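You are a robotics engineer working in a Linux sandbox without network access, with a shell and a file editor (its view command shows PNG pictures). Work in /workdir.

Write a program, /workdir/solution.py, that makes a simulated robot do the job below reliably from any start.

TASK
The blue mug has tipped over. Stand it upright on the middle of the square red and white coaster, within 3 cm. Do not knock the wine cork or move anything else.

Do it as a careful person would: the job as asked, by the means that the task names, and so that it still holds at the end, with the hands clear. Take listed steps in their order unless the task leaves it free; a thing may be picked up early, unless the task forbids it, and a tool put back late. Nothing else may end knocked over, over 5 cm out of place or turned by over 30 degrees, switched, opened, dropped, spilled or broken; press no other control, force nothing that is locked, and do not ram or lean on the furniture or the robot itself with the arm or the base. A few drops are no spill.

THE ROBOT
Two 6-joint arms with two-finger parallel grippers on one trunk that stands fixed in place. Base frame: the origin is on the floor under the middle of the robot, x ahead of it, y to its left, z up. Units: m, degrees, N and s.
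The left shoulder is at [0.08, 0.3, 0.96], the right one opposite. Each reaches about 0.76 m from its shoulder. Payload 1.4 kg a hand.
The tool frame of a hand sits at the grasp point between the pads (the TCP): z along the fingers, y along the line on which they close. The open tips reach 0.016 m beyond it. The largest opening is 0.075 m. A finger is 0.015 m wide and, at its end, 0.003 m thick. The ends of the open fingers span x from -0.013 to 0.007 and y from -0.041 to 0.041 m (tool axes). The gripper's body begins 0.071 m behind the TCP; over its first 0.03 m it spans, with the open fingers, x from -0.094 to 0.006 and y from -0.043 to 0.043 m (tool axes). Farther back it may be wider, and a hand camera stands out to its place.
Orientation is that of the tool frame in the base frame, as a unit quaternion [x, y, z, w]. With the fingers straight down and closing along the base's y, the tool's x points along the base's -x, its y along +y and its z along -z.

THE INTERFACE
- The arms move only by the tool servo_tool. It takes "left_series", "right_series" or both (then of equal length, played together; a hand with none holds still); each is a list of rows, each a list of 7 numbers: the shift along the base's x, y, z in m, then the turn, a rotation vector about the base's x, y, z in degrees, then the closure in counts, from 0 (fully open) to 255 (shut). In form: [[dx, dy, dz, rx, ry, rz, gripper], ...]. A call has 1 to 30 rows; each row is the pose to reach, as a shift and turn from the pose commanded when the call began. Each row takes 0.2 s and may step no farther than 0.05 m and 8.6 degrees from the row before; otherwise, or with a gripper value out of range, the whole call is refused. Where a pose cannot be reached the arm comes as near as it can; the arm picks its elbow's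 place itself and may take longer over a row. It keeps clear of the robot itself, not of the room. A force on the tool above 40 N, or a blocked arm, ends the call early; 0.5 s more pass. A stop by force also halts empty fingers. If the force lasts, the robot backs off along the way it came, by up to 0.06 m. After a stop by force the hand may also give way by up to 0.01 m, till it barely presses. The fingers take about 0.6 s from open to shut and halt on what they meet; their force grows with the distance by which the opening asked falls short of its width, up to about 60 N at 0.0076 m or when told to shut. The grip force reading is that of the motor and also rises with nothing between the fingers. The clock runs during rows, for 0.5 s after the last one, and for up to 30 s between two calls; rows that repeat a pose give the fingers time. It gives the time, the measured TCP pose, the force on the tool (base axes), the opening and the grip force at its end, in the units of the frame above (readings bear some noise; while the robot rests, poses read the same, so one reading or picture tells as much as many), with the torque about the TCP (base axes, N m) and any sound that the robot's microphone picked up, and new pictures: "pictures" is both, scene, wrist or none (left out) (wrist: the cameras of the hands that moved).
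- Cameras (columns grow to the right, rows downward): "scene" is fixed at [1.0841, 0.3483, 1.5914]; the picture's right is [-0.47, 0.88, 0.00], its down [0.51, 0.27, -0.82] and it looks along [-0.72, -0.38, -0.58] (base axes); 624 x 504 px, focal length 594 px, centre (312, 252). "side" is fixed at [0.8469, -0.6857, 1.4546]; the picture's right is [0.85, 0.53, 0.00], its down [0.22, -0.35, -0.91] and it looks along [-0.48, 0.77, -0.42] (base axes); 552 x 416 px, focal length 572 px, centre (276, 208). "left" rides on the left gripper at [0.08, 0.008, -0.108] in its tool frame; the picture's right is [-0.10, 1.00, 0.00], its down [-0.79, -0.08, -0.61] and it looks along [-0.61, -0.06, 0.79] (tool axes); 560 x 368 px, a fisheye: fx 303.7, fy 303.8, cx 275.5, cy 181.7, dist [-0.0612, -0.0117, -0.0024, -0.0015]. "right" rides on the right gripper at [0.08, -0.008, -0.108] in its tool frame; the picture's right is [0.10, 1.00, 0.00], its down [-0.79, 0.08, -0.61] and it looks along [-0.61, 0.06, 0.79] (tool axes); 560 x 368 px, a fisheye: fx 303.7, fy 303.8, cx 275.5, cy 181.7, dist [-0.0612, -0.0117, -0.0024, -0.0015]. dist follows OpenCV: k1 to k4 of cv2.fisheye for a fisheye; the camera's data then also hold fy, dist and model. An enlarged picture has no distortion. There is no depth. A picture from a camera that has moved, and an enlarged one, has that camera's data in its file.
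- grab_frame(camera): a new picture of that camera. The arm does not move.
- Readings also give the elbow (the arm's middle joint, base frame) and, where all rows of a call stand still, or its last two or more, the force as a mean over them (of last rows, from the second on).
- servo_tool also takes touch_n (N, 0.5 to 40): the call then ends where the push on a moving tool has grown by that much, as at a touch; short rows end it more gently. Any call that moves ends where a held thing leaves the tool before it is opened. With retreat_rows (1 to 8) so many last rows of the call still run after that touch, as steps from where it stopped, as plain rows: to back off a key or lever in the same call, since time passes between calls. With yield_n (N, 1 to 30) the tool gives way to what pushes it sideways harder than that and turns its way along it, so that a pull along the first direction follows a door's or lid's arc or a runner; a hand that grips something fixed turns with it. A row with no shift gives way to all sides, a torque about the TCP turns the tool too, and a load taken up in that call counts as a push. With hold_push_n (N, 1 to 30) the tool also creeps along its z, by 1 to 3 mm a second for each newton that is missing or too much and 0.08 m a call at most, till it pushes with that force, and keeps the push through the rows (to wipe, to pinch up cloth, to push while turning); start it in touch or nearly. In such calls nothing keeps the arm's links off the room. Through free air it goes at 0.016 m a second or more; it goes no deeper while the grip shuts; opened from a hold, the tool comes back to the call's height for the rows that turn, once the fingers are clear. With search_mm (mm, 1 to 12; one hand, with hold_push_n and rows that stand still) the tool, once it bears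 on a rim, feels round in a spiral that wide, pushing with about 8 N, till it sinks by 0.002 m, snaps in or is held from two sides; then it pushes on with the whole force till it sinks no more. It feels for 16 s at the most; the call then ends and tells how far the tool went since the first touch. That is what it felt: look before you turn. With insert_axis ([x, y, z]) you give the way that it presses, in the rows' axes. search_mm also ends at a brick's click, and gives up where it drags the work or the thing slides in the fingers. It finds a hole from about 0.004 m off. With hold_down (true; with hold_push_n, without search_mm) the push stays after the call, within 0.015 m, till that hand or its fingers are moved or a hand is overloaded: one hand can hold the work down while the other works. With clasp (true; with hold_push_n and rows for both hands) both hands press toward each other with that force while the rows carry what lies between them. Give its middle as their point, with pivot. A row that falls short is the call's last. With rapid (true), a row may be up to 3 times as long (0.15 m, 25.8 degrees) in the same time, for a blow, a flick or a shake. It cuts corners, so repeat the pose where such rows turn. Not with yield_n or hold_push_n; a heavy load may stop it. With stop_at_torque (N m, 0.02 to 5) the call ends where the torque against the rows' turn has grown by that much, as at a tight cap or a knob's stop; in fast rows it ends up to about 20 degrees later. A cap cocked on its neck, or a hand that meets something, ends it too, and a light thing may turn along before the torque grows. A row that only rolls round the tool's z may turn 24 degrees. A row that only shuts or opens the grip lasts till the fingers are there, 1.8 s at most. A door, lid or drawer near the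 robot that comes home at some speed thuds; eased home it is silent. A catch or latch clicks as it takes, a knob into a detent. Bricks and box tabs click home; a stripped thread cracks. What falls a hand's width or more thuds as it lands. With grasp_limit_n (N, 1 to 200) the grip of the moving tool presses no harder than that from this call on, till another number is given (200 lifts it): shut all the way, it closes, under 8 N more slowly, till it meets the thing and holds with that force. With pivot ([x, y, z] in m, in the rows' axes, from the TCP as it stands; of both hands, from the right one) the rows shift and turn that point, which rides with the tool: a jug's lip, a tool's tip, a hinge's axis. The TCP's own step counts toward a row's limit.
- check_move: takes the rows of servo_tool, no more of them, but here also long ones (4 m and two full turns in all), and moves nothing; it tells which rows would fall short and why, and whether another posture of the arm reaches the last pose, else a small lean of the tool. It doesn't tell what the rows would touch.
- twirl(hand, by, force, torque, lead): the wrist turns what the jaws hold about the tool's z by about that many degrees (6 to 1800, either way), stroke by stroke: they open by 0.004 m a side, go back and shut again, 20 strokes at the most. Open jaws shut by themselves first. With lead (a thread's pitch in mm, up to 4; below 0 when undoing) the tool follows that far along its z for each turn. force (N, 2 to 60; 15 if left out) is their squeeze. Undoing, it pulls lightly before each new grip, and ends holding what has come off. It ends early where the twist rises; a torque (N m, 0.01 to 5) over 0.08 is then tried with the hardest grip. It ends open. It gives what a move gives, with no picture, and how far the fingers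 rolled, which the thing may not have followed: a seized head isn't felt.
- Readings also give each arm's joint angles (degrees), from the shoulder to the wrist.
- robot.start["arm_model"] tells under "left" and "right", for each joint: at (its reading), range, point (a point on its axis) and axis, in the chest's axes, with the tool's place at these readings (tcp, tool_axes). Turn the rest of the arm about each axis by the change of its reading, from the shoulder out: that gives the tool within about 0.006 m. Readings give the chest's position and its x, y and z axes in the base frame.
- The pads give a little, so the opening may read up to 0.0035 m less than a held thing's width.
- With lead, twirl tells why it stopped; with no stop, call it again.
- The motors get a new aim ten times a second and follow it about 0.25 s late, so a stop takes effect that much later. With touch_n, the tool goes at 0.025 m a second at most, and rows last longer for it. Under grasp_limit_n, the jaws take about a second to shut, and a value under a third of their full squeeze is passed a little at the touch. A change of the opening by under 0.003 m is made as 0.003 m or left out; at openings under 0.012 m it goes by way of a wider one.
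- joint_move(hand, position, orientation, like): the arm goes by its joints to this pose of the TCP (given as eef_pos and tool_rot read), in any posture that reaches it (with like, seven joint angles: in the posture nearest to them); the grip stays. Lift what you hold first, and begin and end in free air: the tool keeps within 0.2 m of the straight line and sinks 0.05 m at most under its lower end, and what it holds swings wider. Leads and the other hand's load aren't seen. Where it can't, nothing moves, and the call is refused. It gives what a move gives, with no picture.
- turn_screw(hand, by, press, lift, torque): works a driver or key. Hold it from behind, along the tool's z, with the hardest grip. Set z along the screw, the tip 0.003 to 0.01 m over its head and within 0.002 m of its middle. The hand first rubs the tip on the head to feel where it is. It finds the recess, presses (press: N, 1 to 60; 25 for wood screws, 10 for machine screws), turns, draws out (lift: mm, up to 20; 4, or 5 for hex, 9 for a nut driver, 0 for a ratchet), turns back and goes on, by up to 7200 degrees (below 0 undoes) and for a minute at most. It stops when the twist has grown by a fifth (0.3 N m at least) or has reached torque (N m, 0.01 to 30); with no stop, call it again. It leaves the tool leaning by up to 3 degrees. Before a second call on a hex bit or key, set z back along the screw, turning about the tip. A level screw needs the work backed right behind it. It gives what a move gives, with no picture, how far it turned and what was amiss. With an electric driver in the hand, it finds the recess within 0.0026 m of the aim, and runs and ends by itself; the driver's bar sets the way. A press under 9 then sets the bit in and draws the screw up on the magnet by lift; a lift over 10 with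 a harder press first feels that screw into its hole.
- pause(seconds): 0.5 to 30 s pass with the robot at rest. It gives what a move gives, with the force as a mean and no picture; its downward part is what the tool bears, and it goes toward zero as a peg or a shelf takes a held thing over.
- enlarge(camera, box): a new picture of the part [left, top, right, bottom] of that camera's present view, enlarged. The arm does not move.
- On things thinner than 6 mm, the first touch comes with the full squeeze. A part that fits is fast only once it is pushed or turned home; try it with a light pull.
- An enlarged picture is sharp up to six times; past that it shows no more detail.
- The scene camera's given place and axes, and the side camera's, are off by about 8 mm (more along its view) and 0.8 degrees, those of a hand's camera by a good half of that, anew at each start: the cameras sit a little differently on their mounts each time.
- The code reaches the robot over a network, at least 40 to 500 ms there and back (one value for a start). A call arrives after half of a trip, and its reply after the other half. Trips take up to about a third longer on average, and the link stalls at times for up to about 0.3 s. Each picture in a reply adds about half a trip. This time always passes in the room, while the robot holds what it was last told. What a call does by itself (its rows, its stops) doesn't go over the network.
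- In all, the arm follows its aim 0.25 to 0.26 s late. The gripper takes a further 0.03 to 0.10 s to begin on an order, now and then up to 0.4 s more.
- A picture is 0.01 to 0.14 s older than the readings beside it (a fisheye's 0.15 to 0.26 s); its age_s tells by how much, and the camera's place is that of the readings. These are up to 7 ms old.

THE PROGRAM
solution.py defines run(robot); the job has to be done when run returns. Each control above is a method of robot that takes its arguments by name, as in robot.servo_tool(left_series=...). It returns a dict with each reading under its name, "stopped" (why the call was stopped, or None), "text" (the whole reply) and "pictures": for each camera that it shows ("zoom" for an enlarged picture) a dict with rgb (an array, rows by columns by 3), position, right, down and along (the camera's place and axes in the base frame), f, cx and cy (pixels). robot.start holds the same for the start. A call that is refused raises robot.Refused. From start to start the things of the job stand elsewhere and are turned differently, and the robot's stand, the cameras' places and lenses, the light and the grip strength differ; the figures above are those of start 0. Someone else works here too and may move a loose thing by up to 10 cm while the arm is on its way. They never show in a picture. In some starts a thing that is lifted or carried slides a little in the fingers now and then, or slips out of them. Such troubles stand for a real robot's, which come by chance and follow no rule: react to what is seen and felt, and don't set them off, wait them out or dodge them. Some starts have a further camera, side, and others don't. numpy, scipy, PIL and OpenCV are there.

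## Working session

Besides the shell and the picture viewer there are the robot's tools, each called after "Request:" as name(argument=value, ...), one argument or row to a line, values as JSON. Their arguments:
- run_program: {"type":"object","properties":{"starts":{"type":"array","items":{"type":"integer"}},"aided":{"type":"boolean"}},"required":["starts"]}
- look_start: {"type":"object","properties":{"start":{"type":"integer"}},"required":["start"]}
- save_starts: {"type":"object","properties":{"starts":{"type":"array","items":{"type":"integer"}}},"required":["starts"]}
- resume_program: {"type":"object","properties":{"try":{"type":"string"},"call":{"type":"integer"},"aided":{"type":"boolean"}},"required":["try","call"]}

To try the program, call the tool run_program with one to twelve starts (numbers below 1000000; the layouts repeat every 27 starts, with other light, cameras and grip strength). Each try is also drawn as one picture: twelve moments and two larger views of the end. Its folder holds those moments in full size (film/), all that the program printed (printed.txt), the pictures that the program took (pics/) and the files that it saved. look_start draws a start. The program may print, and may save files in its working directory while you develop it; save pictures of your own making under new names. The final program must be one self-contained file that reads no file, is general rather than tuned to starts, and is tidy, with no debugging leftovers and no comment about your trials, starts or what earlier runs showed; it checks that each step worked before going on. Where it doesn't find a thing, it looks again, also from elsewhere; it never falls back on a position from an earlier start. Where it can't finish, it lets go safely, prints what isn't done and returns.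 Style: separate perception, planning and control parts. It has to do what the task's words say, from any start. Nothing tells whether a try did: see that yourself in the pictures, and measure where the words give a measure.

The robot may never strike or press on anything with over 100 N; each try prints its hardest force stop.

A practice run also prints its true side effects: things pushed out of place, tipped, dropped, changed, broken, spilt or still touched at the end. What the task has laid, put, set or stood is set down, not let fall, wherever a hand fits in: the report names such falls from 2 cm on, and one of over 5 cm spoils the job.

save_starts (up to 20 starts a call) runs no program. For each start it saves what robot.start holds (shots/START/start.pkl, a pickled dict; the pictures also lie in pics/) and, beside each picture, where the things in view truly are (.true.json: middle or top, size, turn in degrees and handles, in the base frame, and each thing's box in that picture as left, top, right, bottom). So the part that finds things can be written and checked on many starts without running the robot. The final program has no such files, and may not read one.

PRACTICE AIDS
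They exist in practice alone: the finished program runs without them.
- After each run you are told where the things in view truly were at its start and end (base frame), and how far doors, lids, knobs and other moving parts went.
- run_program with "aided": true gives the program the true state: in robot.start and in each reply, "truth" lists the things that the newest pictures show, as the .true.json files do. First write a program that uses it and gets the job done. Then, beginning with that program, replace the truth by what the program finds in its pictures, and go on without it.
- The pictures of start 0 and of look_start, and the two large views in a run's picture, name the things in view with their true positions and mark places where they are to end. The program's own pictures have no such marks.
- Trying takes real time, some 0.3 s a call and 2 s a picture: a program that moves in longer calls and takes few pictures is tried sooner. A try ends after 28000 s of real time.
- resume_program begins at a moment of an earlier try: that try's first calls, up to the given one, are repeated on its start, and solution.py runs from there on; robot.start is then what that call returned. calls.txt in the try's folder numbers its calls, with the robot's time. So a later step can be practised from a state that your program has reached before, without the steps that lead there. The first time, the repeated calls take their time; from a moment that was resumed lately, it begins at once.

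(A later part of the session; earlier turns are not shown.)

Request:
run_program(
  starts=[0,2,4,5,6,8],
  aided=true,
)

```text
start 0: the program ran to its end; ended at 47 s after 25 calls; force stops 0; side effects: none; picture: runs/007_start0/film.png
truly, at the start (base frame, m): mug middle [0.618, -0.093, 0.931], turned -8.0 degrees; coaster middle [0.473, 0.121, 0.901], turned 43.0 degrees; wine cork middle [0.588, 0.265, 0.919], turned 58.0 degrees; lemon middle [0.562, -0.31, 0.95], turned -112.0 degrees; wooden board middle [0.57, -0.37, 0.911], turned -90.0 degrees; lime middle [0.577, -0.45, 0.945], turned -62.0 degrees; serving drawer middle [0.626, -0.185, 0.761], slid to 0.0 (shut 0.0, open 0.4); bar drawer middle [0.626, 0.5, 0.762], slid to 0.0 (shut 0.0, open 0.4); wooden spoon middle [0.702, 0.35, 0.908], turned 92.0 degrees
truly, at the end (base frame, m): mug middle [0.486, 0.126, 0.949], turned 10.0 degrees; coaster middle [0.473, 0.121, 0.901], turned 43.0 degrees; wine cork middle [0.588, 0.265, 0.919], turned 58.0 degrees; lemon middle [0.562, -0.31, 0.95], turned -112.0 degrees; wooden board middle [0.57, -0.37, 0.911], turned -90.0 degrees; lime middle [0.577, -0.45, 0.945], turned -62.0 degrees; serving drawer middle [0.626, -0.185, 0.761], slid to 0.0 (shut 0.0, open 0.4); wooden spoon middle [0.702, 0.35, 0.908], turned 92.0 degrees
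truly, parts that move: serving drawer slides from 0 (shut) to 400 (open) mm: 0 at the start, 0 to 0 on the way, 0 at the end; bar drawer slides from 0 (shut) to 400 (open) mm: 0 at the start, 0 to 0 on the way, 0 at the end
look 5 err [-2.  1.  4.] open 0.048 0.1 mug [ 0.594 -0.138] h -0.0 tilt 89.0 G [-30. -61. 148.] dG [ 0. -0. -0.] Fz 3.1
near 6 err [-0. -1.  1.] open 0.048 0.0 mug [ 0.594 -0.138] h -0.0 tilt 89.0 G [-14. -33. 118.] dG [-0.  0. -0.] Fz 2.6
in 9 err [-1. -0. -5.] open 0.048 0.0 mug [ 0.595 -0.138] h -0.0 tilt 89.0 G [-10. -29.  81.] dG [1. 2. 1.] Fz -1.7
   !! MOVED mug [0.617, -0.093, 0.931] -6.0 89 -> [0.612, -0.092, 0.933] 2.0 87 call 10 tcp [0.6069, -0.058, 0.9691]
shut 10 err None open 0.0062 60.3 mug [ 0.596 -0.14 ] h 1.0 tilt 87.0 G [ -2. -27.  83.] dG [ 3.  9. -3.] Fz -0.5
lift 13 err [-0.  0.  0.] open 0.0062 59.4 mug [ 0.597 -0.14 ] h 29.0 tilt 87.0 G [ -3. -29.  84.] dG [ 3.  9. -3.] Fz -6.6
turn 14 err [ 3. -1.  3.] open 0.0062 60.0 mug [ 0.556 -0.109] h 33.0 tilt 58.0 G [-10. -24.  83.] dG [ 2. 11. -4.] Fz -6.7
turn 15 err [-0. -0.  5.] open 0.0062 60.4 mug [ 0.513 -0.067] h 37.0 tilt 28.0 G [-12. -24.  83.] dG [ 1. 15. -3.] Fz -1.7
turn 16 err [ 0. -5.  2.] open 0.0062 59.6 mug [ 0.469 -0.035] h 38.0 tilt 3.0 G [-19. -20.  74.] dG [ 4. 11. -6.] Fz 2.6
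over 18 err [-0. -2.  1.] open 0.0062 60.3 mug [0.469 0.121] h 28.0 tilt 1.0 G [-15. -23.  75.] dG [ 3. 12. -6.] Fz 0.2
down True 22 err None open 0.0062 60.0 mug [0.467 0.123] h 2.0 tilt 1.0 G [-14. -23.  73.] dG [ 2. 11. -6.] Fz 5.7
open 23 err None open 0.0363 0.0 mug [0.467 0.123] h 1.0 tilt 0.0 G [-16. -26.  74.] dG [ 3. 10. -4.] Fz 0.2
up 24 err None open 0.0363 0.0 mug [0.467 0.123] h 1.0 tilt 0.0 G [ -4. -27. 138.] dG [ 3. 11. -4.] Fz -5.1
RESULT [-0.006  0.002] 0.0

start 2: the program ran to its end; ended at 87 s after 46 calls; force stops 0; side effects: none; picture: runs/007_start2/film.png
truly, at the start (base frame, m): mug middle [0.618, -0.043, 0.931], turned -8.0 degrees; coaster middle [0.476, 0.375, 0.901], turned 36.0 degrees; wine cork middle [0.646, 0.389, 0.919], turned 89.0 degrees; lemon middle [0.562, -0.26, 0.95], turned -112.0 degrees; wooden board middle [0.57, -0.32, 0.911], turned -90.0 degrees; lime middle [0.577, -0.4, 0.945], turned -62.0 degrees; serving drawer middle [0.626, -0.135, 0.761], slid to 0.0 (shut 0.0, open 0.4); wooden spoon middle [0.702, 0.4, 0.908], turned 92.0 degrees; bar drawer middle [0.626, 0.55, 0.762], slid to 0.0 (shut 0.0, open 0.4)
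truly, at the end (base frame, m): mug middle [0.493, 0.368, 0.949], turned 18.0 degrees; coaster middle [0.475, 0.365, 0.901], turned 35.0 degrees; wine cork middle [0.646, 0.389, 0.919], turned 89.0 degrees; lemon middle [0.562, -0.26, 0.95], turned -112.0 degrees; wooden board middle [0.57, -0.32, 0.911], turned -90.0 degrees; lime middle [0.577, -0.4, 0.945], turned -62.0 degrees; serving drawer middle [0.626, -0.135, 0.761], slid to 0.0 (shut 0.0, open 0.4); red wine bottle middle [0.754, 0.12, 1.049], turned -102.0 degrees; wooden spoon middle [0.702, 0.4, 0.908], turned 92.0 degrees
truly, parts that move: serving drawer slides from 0 (shut) to 400 (open) mm: 0 at the start, 0 to 0 on the way, 0 at the end; bar drawer slides from 0 (shut) to 400 (open) mm: 0 at the start, 0 to 0 on the way, 0 at the end; corkscrew worm turns from 0 (shut) to 90 (open) degrees: -0 at the start, -0 to -0 on the way, -0 at the end; corkscrew lever turns from 0 (shut) to 130 (open) degrees: 0 at the start, 0 to 0 on the way, 0 at the end
 -6. 24.] Fz -3.6
over 18 err [-2.  0. -0.] open 0.003 56.9 mug [0.475 0.372] h -1.0 tilt 9.0 G [  3. -19. 125.] dG [-13.  -3.  27.] Fz -1.7
over 19 err [ 0.  0. -0.] open 0.003 57.0 mug [0.481 0.366] h 18.0 tilt 15.0 G [  5. -42. 119.] dG [ 3. -6. 27.] Fz 1.3
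over 20 err [-1. -0.  1.] open 0.003 57.1 mug [0.47  0.361] h 20.0 tilt 10.0 G [ -7. -41. 119.] dG [  5. -16.  25.] Fz -0.2
down True 25 err None open 0.003 57.3 mug [0.475 0.357] h 1.0 tilt 15.0 G [-12. -37. 118.] dG [  1. -26.  24.] Fz 3.7
open 26 err None open 0.0359 0.1 mug [0.47  0.356] h 1.0 tilt 0.0 G [ 24. -29. 127.] dG [  0. -11.  25.] Fz 0.0
up 27 err None open 0.0359 0.1 mug [0.47  0.356] h 1.0 tilt 0.0 G [ 21. -25. 185.] dG [  2. -10.  25.] Fz -4.3
RESULT [-0.004 -0.018] 0.0
look 29 err [ 0. -2. -1.] open 0.0477 0.0 mug [0.47  0.356] h 1.0 tilt 0.0 G [ -2.  33. 148.] dG [-0.  0. -0.] Fz 0.1
near 30 err [ 0.  1. -2.] open 0.0477 0.0 mug [0.47  0.356] h 1.0 tilt 0.0 G [ -1.  36. 118.] dG [-0.  1.  0.] Fz 2.0
in 31 err [-1. -0. -0.] open 0.0477 0.0 mug [0.47  0.356] h 1.0 tilt 0.0 G [-2. 35. 83.] dG [-0. -0. -0.] Fz 3.6
   !! MOVED mug [0.489, 0.358, 0.949] 7.0 0 -> [0.487, 0.352, 0.951] 4.0 3 call 32 tcp [0.4627, 0.39, 0.984]
   !! MOVED coaster [0.474, 0.374, 0.901] 36.0 0 -> [0.475, 0.37, 0.901] 35.0 0 call 32 tcp [0.4627, 0.39, 0.984]
shut 32 err None open 0.0063 56.6 mug [0.468 0.348] h 2.0 tilt 3.0 G [-3. 38. 83.] dG [ 3. -0.  3.] Fz 0.8
lift 34 err [-0.  2. -2.] open 0.0063 57.1 mug [0.467 0.35 ] h 29.0 tilt 3.0 G [-3. 38. 83.] dG [ 3. -0.  4.] Fz -7.1
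   !! MOVED coaster [0.475, 0.37, 0.901] 35.0 0 -> [0.475, 0.365, 0.904] 35.0 4 call 35 tcp [0.4815, 0.3664, 1.0164]
turn 35 err [1. 1. 6.] open 0.0059 0.3 mug [0.48  0.339] h -1.0 tilt 7.0 G [ -1.  40. 109.] dG [-5. -4. -5.] Fz -2.8
turn 36 err [2. 3. 5.] open 0.0044 57.1 mug [0.498 0.316] h -1.0 tilt 7.0 G [ -1.  38. 108.] dG [-4. -4. -4.] Fz -4.7
turn 37 err [2. 1. 5.] open 0.0044 57.0 mug [0.512 0.29 ] h -1.0 tilt 8.0 G [ -1.  37. 108.] dG [-4. -4. -3.] Fz -1.8
over 39 err [-2.  0.  0.] open 0.0044 56.4 mug [0.473 0.36 ] h 24.0 tilt 1.0 G [  1.  40. 113.] dG [-2. -3. -4.] Fz -0.5
down True 43 err None open 0.0044 56.8 mug [0.475 0.362] h 1.0 tilt 0.0 G [ -0.  41. 111.] dG [-4. -5. -3.] Fz 3.3
open 44 err None open 0.0363 0.1 mug [0.475 0.362] h 1.0 tilt 0.0 G [  5.  39. 113.] dG [-4. -7. -4.] Fz 1.7
up 45 err None open 0.0363 0.0 mug [0.475 0.362] h 1.0 tilt 0.0 G [  7.  39. 174.] dG [-5. -7. -3.] Fz -3.6
RESULT [-0.    -0.003] 0.0

start 4: the program ran to its end; ended at 46 s after 23 calls; force stops 0; side effects: none; picture: runs/007_start4/film.png
truly, at the start (base frame, m): mug middle [0.568, -0.093, 0.931], turned -8.0 degrees; coaster middle [0.5, 0.08, 0.901], turned -25.0 degrees; wine cork middle [0.415, 0.194, 0.919], turned -121.0 degrees; lemon middle [0.512, -0.31, 0.95], turned -112.0 degrees; wooden board middle [0.52, -0.37, 0.911], turned -90.0 degrees; lime middle [0.527, -0.45, 0.945], turned -62.0 degrees; serving drawer middle [0.576, -0.185, 0.761], slid to 0.0 (shut 0.0, open 0.4); wooden spoon middle [0.652, 0.35, 0.908], turned 92.0 degrees; bar drawer middle [0.576, 0.5, 0.762], slid to 0.0 (shut 0.0, open 0.4)
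truly, at the end (base frame, m): mug middle [0.524, 0.063, 0.949], turned -36.0 degrees; coaster middle [0.5, 0.08, 0.901], turned -25.0 degrees; wine cork middle [0.415, 0.194, 0.919], turned -121.0 degrees; lemon middle [0.512, -0.31, 0.95], turned -112.0 degrees; wooden board middle [0.52, -0.37, 0.911], turned -90.0 degrees; lime middle [0.527, -0.45, 0.945], turned -62.0 degrees; serving drawer middle [0.576, -0.185, 0.761], slid to 0.0 (shut 0.0, open 0.4); wooden spoon middle [0.652, 0.35, 0.908], turned 92.0 degrees; red wine bottle middle [0.704, 0.07, 1.049], turned -102.0 degrees
truly, parts that move: serving drawer slides from 0 (shut) to 400 (open) mm: 0 at the start, 0 to 0 on the way, 0 at the end; bar drawer slides from 0 (shut) to 400 (open) mm: 0 at the start, 0 to 0 on the way, 0 at the end; corkscrew worm turns from 0 (shut) to 90 (open) degrees: -0 at the start, -0 to -0 on the way, -0 at the end; corkscrew lever turns from 0 (shut) to 130 (open) degrees: 0 at the start, 0 to 0 on the way, 0 at the end
look 4 err [-1.  0. -1.] open 0.0481 0.1 mug [ 0.544 -0.138] h -0.0 tilt 89.0 G [-13. -60. 146.] dG [-0.  0. -0.] Fz 3.5
near 5 err [-2.  1.  0.] open 0.0481 0.0 mug [ 0.544 -0.138] h -0.0 tilt 89.0 G [ -1. -35. 118.] dG [0. 0. 0.] Fz 0.8
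in 7 err [ 1. -0.  1.] open 0.0481 0.1 mug [ 0.544 -0.138] h -0.0 tilt 89.0 G [  1. -37.  79.] dG [-1. -0.  0.] Fz 1.8
   !! MOVED mug [0.568, -0.093, 0.931] -8.0 89 -> [0.579, -0.096, 0.936] -6.0 90 call 8 tcp [0.5732, -0.0633, 0.9793]
shut 8 err None open 0.0081 59.2 mug [ 0.556 -0.141] h 2.0 tilt 90.0 G [  0. -40.  79.] dG [ 1.  2. 12.] Fz 1.5
lift 11 err [-1.  1. -2.] open 0.0081 58.8 mug [ 0.555 -0.14 ] h 28.0 tilt 90.0 G [ -0. -43.  79.] dG [ 2.  2. 11.] Fz -5.8
turn 12 err [ 3. -0.  1.] open 0.0081 59.1 mug [ 0.525 -0.125] h 27.0 tilt 63.0 G [  5. -44.  83.] dG [ 2.  1. 12.] Fz -4.1
turn 13 err [-2. -0.  4.] open 0.0081 58.2 mug [ 0.499 -0.095] h 24.0 tilt 33.0 G [  9. -42.  88.] dG [ 3.  1. 13.] Fz -7.4
turn 14 err [-2. -2. -2.] open 0.0076 59.1 mug [ 0.493 -0.066] h 6.0 tilt 5.0 G [ 11. -38.  94.] dG [ 5.  4. 15.] Fz -1.0
over 16 err [-1.  1. -0.] open 0.0076 58.6 mug [0.501 0.077] h 28.0 tilt 1.0 G [  8. -36.  93.] dG [ 5.  5. 16.] Fz -0.9
down True 20 err None open 0.0076 59.2 mug [0.508 0.072] h 2.0 tilt 3.0 G [  8. -39.  90.] dG [ 7.  3. 16.] Fz 1.3
open 21 err None open 0.0354 0.0 mug [0.509 0.074] h 1.0 tilt 0.0 G [  7. -37.  96.] dG [ 5.  1. 17.] Fz 0.0
up 22 err None open 0.0354 0.0 mug [0.509 0.074] h 1.0 tilt 0.0 G [  8. -35. 167.] dG [ 5. -1. 17.] Fz -3.4
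RESULT [ 0.009 -0.006] 0.0

start 5: the program ran to its end; ended at 47 s after 24 calls; force stops 0; side effects: none; picture: runs/007_start5/film.png
truly, at the start (base frame, m): mug middle [0.568, -0.093, 0.931], turned -8.0 degrees; coaster middle [0.418, 0.226, 0.901], turned -145.0 degrees; wine cork middle [0.509, 0.426, 0.919], turned 96.0 degrees; lemon middle [0.512, -0.31, 0.95], turned -112.0 degrees; wooden board middle [0.52, -0.37, 0.911], turned -90.0 degrees; lime middle [0.527, -0.45, 0.945], turned -62.0 degrees; serving drawer middle [0.576, -0.185, 0.761], slid to 0.0 (shut 0.0, open 0.4); wooden spoon middle [0.652, 0.35, 0.908], turned 92.0 degrees; bar drawer middle [0.576, 0.5, 0.762], slid to 0.0 (shut 0.0, open 0.4)
truly, at the end (base frame, m): mug middle [0.43, 0.237, 0.949], turned 24.0 degrees; coaster middle [0.418, 0.226, 0.901], turned -145.0 degrees; wine cork middle [0.509, 0.426, 0.919], turned 96.0 degrees; lemon middle [0.512, -0.31, 0.95], turned -112.0 degrees; wooden board middle [0.52, -0.37, 0.911], turned -90.0 degrees; lime middle [0.527, -0.45, 0.945], turned -62.0 degrees; serving drawer middle [0.576, -0.185, 0.761], slid to 0.0 (shut 0.0, open 0.4); wooden spoon middle [0.652, 0.35, 0.908], turned 92.0 degrees; red wine bottle middle [0.704, 0.07, 1.049], turned -102.0 degrees
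truly, parts that move: serving drawer slides from 0 (shut) to 400 (open) mm: 0 at the start, 0 to 0 on the way, 0 at the end; bar drawer slides from 0 (shut) to 400 (open) mm: 0 at the start, 0 to 0 on the way, 0 at the end
look 5 err [-1. -1. -0.] open 0.048 0.1 mug [ 0.544 -0.138] h -0.0 tilt 89.0 G [-27. -58. 147.] dG [ 0.  0. -0.] Fz 2.1
near 7 err [1. 0. 1.] open 0.048 0.0 mug [ 0.544 -0.138] h -0.0 tilt 89.0 G [-13. -34. 119.] dG [ 0.  0. -1.] Fz 1.8
in 8 err [-0. -0. -0.] open 0.048 0.0 mug [ 0.544 -0.138] h -0.0 tilt 89.0 G [-13. -32.  81.] dG [-0.  0. -0.] Fz 1.5
shut 9 err None open 0.0067 51.3 mug [ 0.549 -0.14 ] h -1.0 tilt 87.0 G [ -7. -28.  83.] dG [1. 6. 0.] Fz -0.2
lift 12 err [-0.  0. -0.] open 0.0067 51.4 mug [ 0.548 -0.14 ] h 25.0 tilt 86.0 G [ -8. -31.  85.] dG [0. 6. 0.] Fz -4.7
turn 13 err [3. 0. 3.] open 0.0067 51.6 mug [ 0.528 -0.086] h 32.0 tilt 57.0 G [-13. -28.  84.] dG [-0.  8. -1.] Fz -4.2
turn 14 err [ 1. -2.  2.] open 0.0067 50.8 mug [ 0.506 -0.026] h 32.0 tilt 29.0 G [ -9. -29.  83.] dG [ 0. 14.  2.] Fz -6.0
turn 15 err [ 1. -3.  3.] open 0.0067 50.6 mug [0.48  0.036] h 38.0 tilt 2.0 G [-17. -24.  77.] dG [-1.  8. -3.] Fz 0.0
over 17 err [-0.  0.  3.] open 0.0067 51.0 mug [0.415 0.228] h 32.0 tilt 1.0 G [-14. -28.  75.] dG [-0.  8. -3.] Fz -0.5
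down True 21 err None open 0.0067 50.9 mug [0.413 0.228] h 2.0 tilt 2.0 G [-13. -28.  74.] dG [-0.  8. -3.] Fz 5.8
open 22 err None open 0.0357 0.1 mug [0.413 0.229] h 1.0 tilt 0.0 G [-15. -27.  76.] dG [-2.  7. -3.] Fz 0.2
up 23 err None open 0.0357 0.1 mug [0.413 0.229] h 1.0 tilt 0.0 G [ -4. -33. 134.] dG [-3.  5. -2.] Fz -5.1
RESULT [-0.005  0.003] 0.0

start 6: the program ran to its end; ended at 51 s after 25 calls; force stops 0; side effects: none; picture: runs/007_start6/film.png
truly, at the start (base frame, m): mug middle [0.668, -0.093, 0.931], turned -8.0 degrees; coaster middle [0.512, 0.06, 0.901], turned 123.0 degrees; wine cork middle [0.621, 0.207, 0.919], turned 147.0 degrees; lemon middle [0.612, -0.31, 0.95], turned -112.0 degrees; wooden board middle [0.62, -0.37, 0.911], turned -90.0 degrees; lime middle [0.627, -0.45, 0.945], turned -62.0 degrees; serving drawer middle [0.676, -0.186, 0.761], slid to 0.0 (shut 0.0, open 0.4); wooden spoon middle [0.752, 0.35, 0.908], turned 92.0 degrees; bar drawer middle [0.676, 0.5, 0.762], slid to 0.0 (shut 0.0, open 0.4)
truly, at the end (base frame, m): mug middle [0.528, 0.045, 0.949], turned -38.0 degrees; coaster middle [0.512, 0.06, 0.901], turned 123.0 degrees; wine cork middle [0.621, 0.207, 0.919], turned 147.0 degrees; lemon middle [0.612, -0.31, 0.95], turned -112.0 degrees; wooden board middle [0.62, -0.37, 0.911], turned -90.0 degrees; lime middle [0.627, -0.45, 0.945], turned -62.0 degrees; serving drawer middle [0.676, -0.186, 0.761], slid to 0.0 (shut 0.0, open 0.4)
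truly, parts that move: serving drawer slides from 0 (shut) to 400 (open) mm: 0 at the start, 0 to 0 on the way, 0 at the end; bar drawer slides from 0 (shut) to 400 (open) mm: 0 at the start, 0 to 0 on the way, 0 at the end; corkscrew worm turns from 0 (shut) to 90 (open) degrees: -0 at the start, -0 to -0 on the way, -0 at the end; corkscrew lever turns from 0 (shut) to 130 (open) degrees: 0 at the start, 0 to 0 on the way, 0 at the end
look 5 err [-1. -0.  1.] open 0.048 0.1 mug [ 0.644 -0.138] h -0.0 tilt 89.0 G [-19. -64. 144.] dG [-0.  0. -0.] Fz 0.3
near 8 err [-1. -0. -4.] open 0.048 0.1 mug [ 0.644 -0.138] h -0.0 tilt 89.0 G [ -3. -33. 116.] dG [ 0. -0.  1.] Fz -0.9
in 10 err [ 0. -0.  1.] open 0.048 0.1 mug [ 0.644 -0.138] h -0.0 tilt 89.0 G [ -5. -37.  78.] dG [ 0. -0. -0.] Fz 1.8
   !! MOVED mug [0.668, -0.093, 0.931] -8.0 89 -> [0.672, -0.094, 0.931] -8.0 89 call 11 tcp [0.6674, -0.0623, 0.9741]
shut 11 err None open 0.0096 49.8 mug [ 0.648 -0.139] h -1.0 tilt 89.0 G [ -6. -35.  79.] dG [0. 0. 3.] Fz 1.8
lift 14 err [-1. -0. -7.] open 0.0064 49.9 mug [ 0.674 -0.146] h 16.0 tilt 88.0 G [ -7. -40.  85.] dG [ 5. 14. 15.] Fz -4.5
turn 15 err [ 1.  3. -2.] open 0.006 50.4 mug [ 0.625 -0.111] h 27.0 tilt 60.0 G [ -4. -40.  86.] dG [ 5. 18. 17.] Fz -6.4
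turn 16 err [-0. -3.  9.] open 0.006 50.1 mug [ 0.573 -0.079] h 36.0 tilt 33.0 G [ -3. -38.  88.] dG [ 6. 19. 17.] Fz -3.1
turn 17 err [-1. -1. -3.] open 0.006 50.1 mug [ 0.528 -0.03 ] h 17.0 tilt 4.0 G [ -4. -35.  91.] dG [ 5. 19. 17.] Fz 3.8
over 18 err [ 2. -1.  3.] open 0.006 49.8 mug [0.514 0.056] h 32.0 tilt 1.0 G [ -4. -32.  90.] dG [ 6. 19. 17.] Fz 1.5
down True 22 err None open 0.006 49.9 mug [0.513 0.057] h 2.0 tilt 2.0 G [ -4. -33.  89.] dG [ 6. 19. 17.] Fz 4.2
open 23 err None open 0.036 0.1 mug [0.513 0.057] h 1.0 tilt 0.0 G [  2. -31.  94.] dG [ 6. 15. 17.] Fz 1.7
up 24 err None open 0.036 0.0 mug [0.513 0.057] h 1.0 tilt 0.0 G [  3. -31. 159.] dG [ 6. 13. 17.] Fz -3.0
RESULT [ 0.001 -0.003] 0.0

start 8: the program ran to its end; ended at 51 s after 25 calls; force stops 0; side effects: none; picture: runs/007_start8/film.png
truly, at the start (base frame, m): mug middle [0.618, -0.093, 0.931], turned -8.0 degrees; coaster middle [0.51, 0.175, 0.901], turned -165.0 degrees; wine cork middle [0.441, 0.307, 0.919], turned 115.0 degrees; lemon middle [0.562, -0.31, 0.95], turned -112.0 degrees; wooden board middle [0.57, -0.37, 0.911], turned -90.0 degrees; lime middle [0.577, -0.45, 0.945], turned -62.0 degrees; serving drawer middle [0.626, -0.185, 0.761], slid to 0.0 (shut 0.0, open 0.4); bar drawer middle [0.626, 0.5, 0.762], slid to 0.0 (shut 0.0, open 0.4); wooden spoon middle [0.702, 0.35, 0.908], turned 92.0 degrees
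truly, at the end (base frame, m): mug middle [0.53, 0.18, 0.949], turned 13.0 degrees; coaster middle [0.51, 0.175, 0.901], turned -165.0 degrees; wine cork middle [0.441, 0.307, 0.919], turned 115.0 degrees; lemon middle [0.562, -0.31, 0.95], turned -112.0 degrees; wooden board middle [0.57, -0.37, 0.911], turned -90.0 degrees; lime middle [0.577, -0.45, 0.945], turned -62.0 degrees; serving drawer middle [0.626, -0.185, 0.761], slid to 0.0 (shut 0.0, open 0.4); wooden spoon middle [0.702, 0.35, 0.908], turned 92.0 degrees
truly, parts that move: serving drawer slides from 0 (shut) to 400 (open) mm: 0 at the start, 0 to 0 on the way, 0 at the end; bar drawer slides from 0 (shut) to 400 (open) mm: 0 at the start, 0 to 0 on the way, 0 at the end; corkscrew worm turns from 0 (shut) to 90 (open) degrees: -0 at the start, -0 to -0 on the way, -0 at the end; corkscrew lever turns from 0 (shut) to 130 (open) degrees: 0 at the start, 0 to 0 on the way, 0 at the end
look 5 err [-0. -1.  0.] open 0.048 0.1 mug [ 0.594 -0.138] h -0.0 tilt 89.0 G [-27. -59. 146.] dG [-0.  0. -0.] Fz 0.8
near 6 err [-1.  0. -0.] open 0.048 0.0 mug [ 0.594 -0.138] h -0.0 tilt 89.0 G [-14. -32. 119.] dG [0. 0. 1.] Fz 1.7
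in 8 err [ 0.  0. -0.] open 0.048 0.1 mug [ 0.594 -0.138] h -0.0 tilt 89.0 G [-13. -32.  81.] dG [-0. -0. -0.] Fz 0.9
shut 9 err None open 0.0074 57.3 mug [ 0.594 -0.137] h -1.0 tilt 88.0 G [-11. -29.  82.] dG [-1.  1.  0.] Fz 1.6
lift 12 err [-0.  1. -3.] open 0.0074 57.3 mug [ 0.593 -0.138] h 24.0 tilt 87.0 G [-11. -31.  84.] dG [-1.  1. -0.] Fz -4.2
turn 13 err [2. 1. 2.] open 0.0074 57.2 mug [ 0.549 -0.101] h 30.0 tilt 58.0 G [-13. -31.  81.] dG [-2.  2. -0.] Fz -6.3
turn 14 err [-0. -1.  3.] open 0.0074 56.5 mug [ 0.508 -0.062] h 33.0 tilt 30.0 G [ -8. -32.  83.] dG [-1.  9.  3.] Fz -2.6
turn 15 err [-1. -3.  1.] open 0.0074 56.8 mug [ 0.461 -0.017] h 36.0 tilt 0.0 G [-14. -28.  77.] dG [-2.  1. -1.] Fz -0.6
over 17 err [-1.  1.  1.] open 0.007 56.6 mug [0.511 0.174] h 28.0 tilt 3.0 G [-12. -28.  76.] dG [-1.  4. -1.] Fz -0.6
over 18 err [ 2. -1.  4.] open 0.007 56.9 mug [0.512 0.173] h 32.0 tilt 1.0 G [-12. -29.  75.] dG [ 0.  3. -1.] Fz -6.8
down True 22 err None open 0.007 56.4 mug [0.512 0.175] h 1.0 tilt 1.0 G [-12. -29.  76.] dG [-1.  4. -1.] Fz 6.3
open 23 err None open 0.0359 0.0 mug [0.512 0.176] h 1.0 tilt 0.0 G [-14. -29.  77.] dG [-1.  3.  0.] Fz -0.8
up 24 err None open 0.0359 0.0 mug [0.512 0.176] h 1.0 tilt 0.0 G [ -2. -35. 138.] dG [-2. -1.  0.] Fz -2.5
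RESULT [0.002 0.001] 0.0
```

```bash
cd /workdir && ls && cat parts/0_head.py parts/1_geometry.py
```

```text
__pycache__
dev.py
feas.py
kin.py
kin0.py
montage.py
parts
pics
runs
shots
solution.py
spy.py
start0
t_plan.py
v
vlog.py
xl.py
"""Stand the tipped blue mug upright on the middle of the red and white coaster.

The mug is wider than the jaws, so a hand pinches its wall at the rim, turns it
upright low over the counter and sets it down. The other hand's camera and the
fixed cameras watch. Units are metres, radians and newtons, in the base frame.
"""
from dataclasses import dataclass, replace

import cv2
import numpy as np
from scipy.optimize import least_squares
from scipy.spatial.transform import Rotation

COUNTER = 0.90
MUG_RADIUS, MUG_HEIGHT = 0.039, 0.095
HANDLE_REACH = 0.077
COASTER_SIDE, COASTER_THICKNESS = 0.094, 0.002
MAX_OPENING = 0.075
HANDS = ("left", "right")
UP = np.array([0.0, 0.0, 1.0])
# ======================================================================
# Geometry
# ======================================================================

def unit(v):
    v = np.asarray(v, float)
    return v / np.linalg.norm(v, axis=-1, keepdims=True)


def turn(axis, angle):
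    """Rotation matrices about the x (0), y (1) or z (2) axis."""
    angle = np.asarray(angle, float)
    i, j = (axis + 1) % 3, (axis + 2) % 3
    R = np.zeros(angle.shape + (3, 3))
    R[..., axis, axis] = 1
    R[..., i, i] = R[..., j, j] = np.cos(angle)
    R[..., j, i] = np.sin(angle)
    R[..., i, j] = -np.sin(angle)
    return R


def from_rotvec(v):
    return Rotation.from_rotvec(v).as_matrix()


def to_rotvec(R):
    return Rotation.from_matrix(R).as_rotvec()


def frame(z, x):
    """The rotation with this z axis whose x axis lies nearest to x."""
    z = unit(z)
    x = unit(np.asarray(x, float) - z * np.dot(x, z))
    return np.column_stack([x, np.cross(z, x), z])


def pose(R, p):
    R, p = np.asarray(R, float), np.asarray(p, float)
    T = np.zeros(np.broadcast_shapes(R.shape[:-2], p.shape[:-1]) + (4, 4))
    T[..., :3, :3], T[..., :3, 3], T[..., 3, 3] = R, p, 1
    return T


def shifted(T, offset):
    return pose(T[..., :3, :3], T[..., :3, 3] + offset)


def apply(T, points):
    return points @ np.swapaxes(T[..., :3, :3], -1, -2) + T[..., None, :3, 3]


def between(A, B, shares):
    """Poses at these shares of the straight way from A to B."""
    shares = np.asarray(shares, float)[:, None]
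    R = from_rotvec(shares * to_rotvec(B[:3, :3] @ A[:3, :3].T)) @ A[:3, :3]
    return pose(R, A[:3, 3] + shares * (B[:3, 3] - A[:3, 3]))


def gap(A, B):
    """Distance and angle between two poses."""
    return (np.linalg.norm(A[:3, 3] - B[:3, 3]),
            np.linalg.norm(to_rotvec(A[:3, :3] @ B[:3, :3].T)))


def circle(radius, z, count):
    a = np.linspace(0, 2 * np.pi, count, endpoint=False)
    return np.column_stack([radius * np.cos(a), radius * np.sin(a), np.full(count, z)])


# The mug's frame: origin in the middle of its foot, z toward the mouth, x toward the handle.
HANDLE_THICKNESS = 0.0095
HANDLE_LINE = np.array([[0.039, 0, 0.077], [0.052, 0, 0.080], [0.065, 0, 0.074], [0.072, 0, 0.059],
                        [0.071, 0, 0.043], [0.063, 0, 0.028], [0.051, 0, 0.019], [0.039, 0, 0.017]])
MUG_BALLS = np.vstack(
    [np.column_stack([circle(MUG_RADIUS - 0.002, z, 12), np.full(12, 0.002)])
     for z in (0.002, 0.032, 0.063, 0.093)]
    + [np.column_stack([HANDLE_LINE[1:-1], np.full(6, HANDLE_THICKNESS / 2)])])


def mug_middle(mug):
    return mug[..., :3, 3] + mug[..., :3, 2] * MUG_HEIGHT / 2


def mug_mouth(mug):
    return mug[..., :3, 3] + mug[..., :3, 2] * MUG_HEIGHT


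def mug_tilt(mug):
    return np.arccos(np.clip(mug[2, 2], -1, 1))


def mug_height(mug):
    """Height of the mug's lowest point over the counter."""
    return (apply(mug, MUG_BALLS[:, :3])[..., 2] - MUG_BALLS[:, 3]).min(-1) - COUNTER


def at_height(mug, height):
    return shifted(mug, np.asarray(height - mug_height(mug))[..., None] * UP)


def hand_balls(opening):
    """The hand with its camera as balls (x, y, z, radius) in the tool frame."""
    half = opening / 2
    finger = [(0.0, 0.012, 0.004), (-0.002, -0.008, 0.007), (-0.018, -0.008, 0.007),
              (-0.004, -0.03, 0.009), (-0.034, -0.03, 0.009),
              (-0.005, -0.056, 0.011), (-0.045, -0.056, 0.011), (-0.083, -0.056, 0.011)]
    balls = [(x, side * (half + r), z, r) for x, z, r in finger for side in (-1, 1)]
    balls += [(x, y, -0.076, 0.012) for x in (-0.082, -0.044, -0.006) for y in (-0.032, 0, 0.032)]
    balls += [(-0.044, 0, z, 0.032) for z in (-0.1, -0.13, -0.16, -0.185)]
    balls += [(-0.08, 0, -0.1, 0.018), (0.095, 0, -0.125, 0.018),
              (0.06, 0, -0.125, 0.008), (0.02, 0, -0.125, 0.008)]
    return np.array(balls)


class Kinematics:
    """One arm: base yaw, shoulder, elbow, wrist pitch, wrist yaw and roll.

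    The joint values count from the posture with the upper arm vertical and the
    rest of the arm pointing ahead.
    """
    JOINTS = [0, 1, 3, 4, 5, 6]
    ZERO = np.array([0.0, 0, 90, 0, 90, 0])
    AXES = np.eye(3)[[2, 1, 1, 1, 2, 0]]

    def __init__(self, start, hand):
        model = start["arm_model"][hand]
        T, points, axes = pose(np.eye(3), start["chest position"]), [], []
        for joint, zero in zip(self.JOINTS, self.ZERO):
            point, axis = np.array(model["point"][joint]), unit(model["axis"][joint])
            points.append(apply(T, point[None])[0])
            axes.append(T[:3, :3] @ axis)
            R = from_rotvec(axis * np.radians(zero - model["at"][joint]))
            T = T @ pose(R, point - R @ point)
        tool = T @ pose(np.array(model["tool_axes"]).T, model["tcp"])
        wrist = np.array([points[4][0], points[0][1], points[3][2]])
        self.signs = np.sign(np.sum(np.array(axes) * self.AXES, axis=1))
        self.base = np.array([points[0][0], points[0][1], points[1][2]])
        self.shoulder_offset = points[1][0] - points[0][0]
        self.upper_arm = points[2][2] - points[1][2]
        self.forearm = (points[3] - points[2]) * [1, 0, 1]
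        self.link = wrist[0] - points[3][0]
        self.tool_axes = np.round(tool[:3, :3])
        self.wrist_in_tool = self.tool_axes.T @ (wrist - tool[:3, 3])
        ends = np.radians(np.array(model["range"])[self.JOINTS].T - self.ZERO) * self.signs
        self.low, self.high = ends.min(0), ends.max(0)

    def chain(self, q):
        """The tool's pose, the joints' places and the wrist link's rotation."""
        q = np.asarray(q, float)
        yaw = turn(2, q[..., 0])
        upper = yaw @ turn(1, q[..., 1])
        fore = upper @ turn(1, q[..., 2])
        link = fore @ turn(1, q[..., 3])
        R = link @ turn(2, q[..., 4]) @ turn(0, q[..., 5]) @ self.tool_axes
        shoulder = self.base + yaw[..., 0] * self.shoulder_offset
        elbow = shoulder + upper[..., 2] * self.upper_arm
        knuckle = elbow + fore @ self.forearm
        wrist = knuckle + link[..., 0] * self.link
        return pose(R, wrist - R @ self.wrist_in_tool), (shoulder, elbow, knuckle, wrist), link

    def forward(self, q):
        return self.chain(q)[0]

    def inverse(self, T):
        """Joint values for tool poses, and how much reach is left over."""
        R = T[..., :3, :3]
        wrist = T[..., :3, 3] + R @ self.wrist_in_tool - self.base
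        base_yaw = np.arctan2(wrist[..., 1], wrist[..., 0])
        local = turn(2, -base_yaw) @ R
        yaw = np.arcsin(np.clip(local[..., 1, 2], -1, 1))
        pitch = np.arctan2(-local[..., 2, 2], local[..., 0, 2])
        out = np.hypot(wrist[..., 0], wrist[..., 1]) - self.shoulder_offset - self.link * np.cos(pitch)
        rise = wrist[..., 2] + self.link * np.sin(pitch)
        a, b, span = self.upper_arm, np.linalg.norm(self.forearm), np.hypot(out, rise)
        c = np.clip(span, 0.05, a + b)
        shoulder = np.arctan2(out, rise) - np.arccos(np.clip((a * a + c * c - b * b) / (2 * a * c), -1, 1))
        elbow = (np.arcsin(np.clip((a * a + b * b - c * c) / (2 * a * b), -1, 1))
                 + np.arctan2(self.forearm[2], self.forearm[0]))
        rest = np.swapaxes(turn(1, pitch) @ turn(2, yaw), -1, -2) @ local @ self.tool_axes.T
        roll = np.arctan2(rest[..., 2, 1], rest[..., 1, 1])
        return np.stack([base_yaw, shoulder, elbow, pitch - shoulder - elbow, yaw, roll], -1), a + b - span

    def margin(self, q):
        return np.minimum(q - self.low, self.high - q).min(-1)

    def balls(self, q, opening):
        """The whole arm as balls: their middles and their radii."""
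        tool, (shoulder, elbow, knuckle, wrist), link = self.chain(q)
        hand = hand_balls(opening)
        links = [wrist + link[..., 2] * 0.055, (wrist + knuckle) / 2 + link[..., 2] * 0.03]
        links += [knuckle + (elbow - knuckle) * s for s in np.linspace(0, 1, 6)]
        links += [elbow + (shoulder - elbow) * s for s in (0.2, 0.4, 0.6)]
        radii = [0.04, 0.04, 0.045, 0.035, 0.035, 0.04, 0.045, 0.055, 0.045, 0.04, 0.04]
        return (np.concatenate([apply(tool, hand[:, :3]), np.stack(links, -2)], -2),
                np.concatenate([hand[:, 3], radii]))
```

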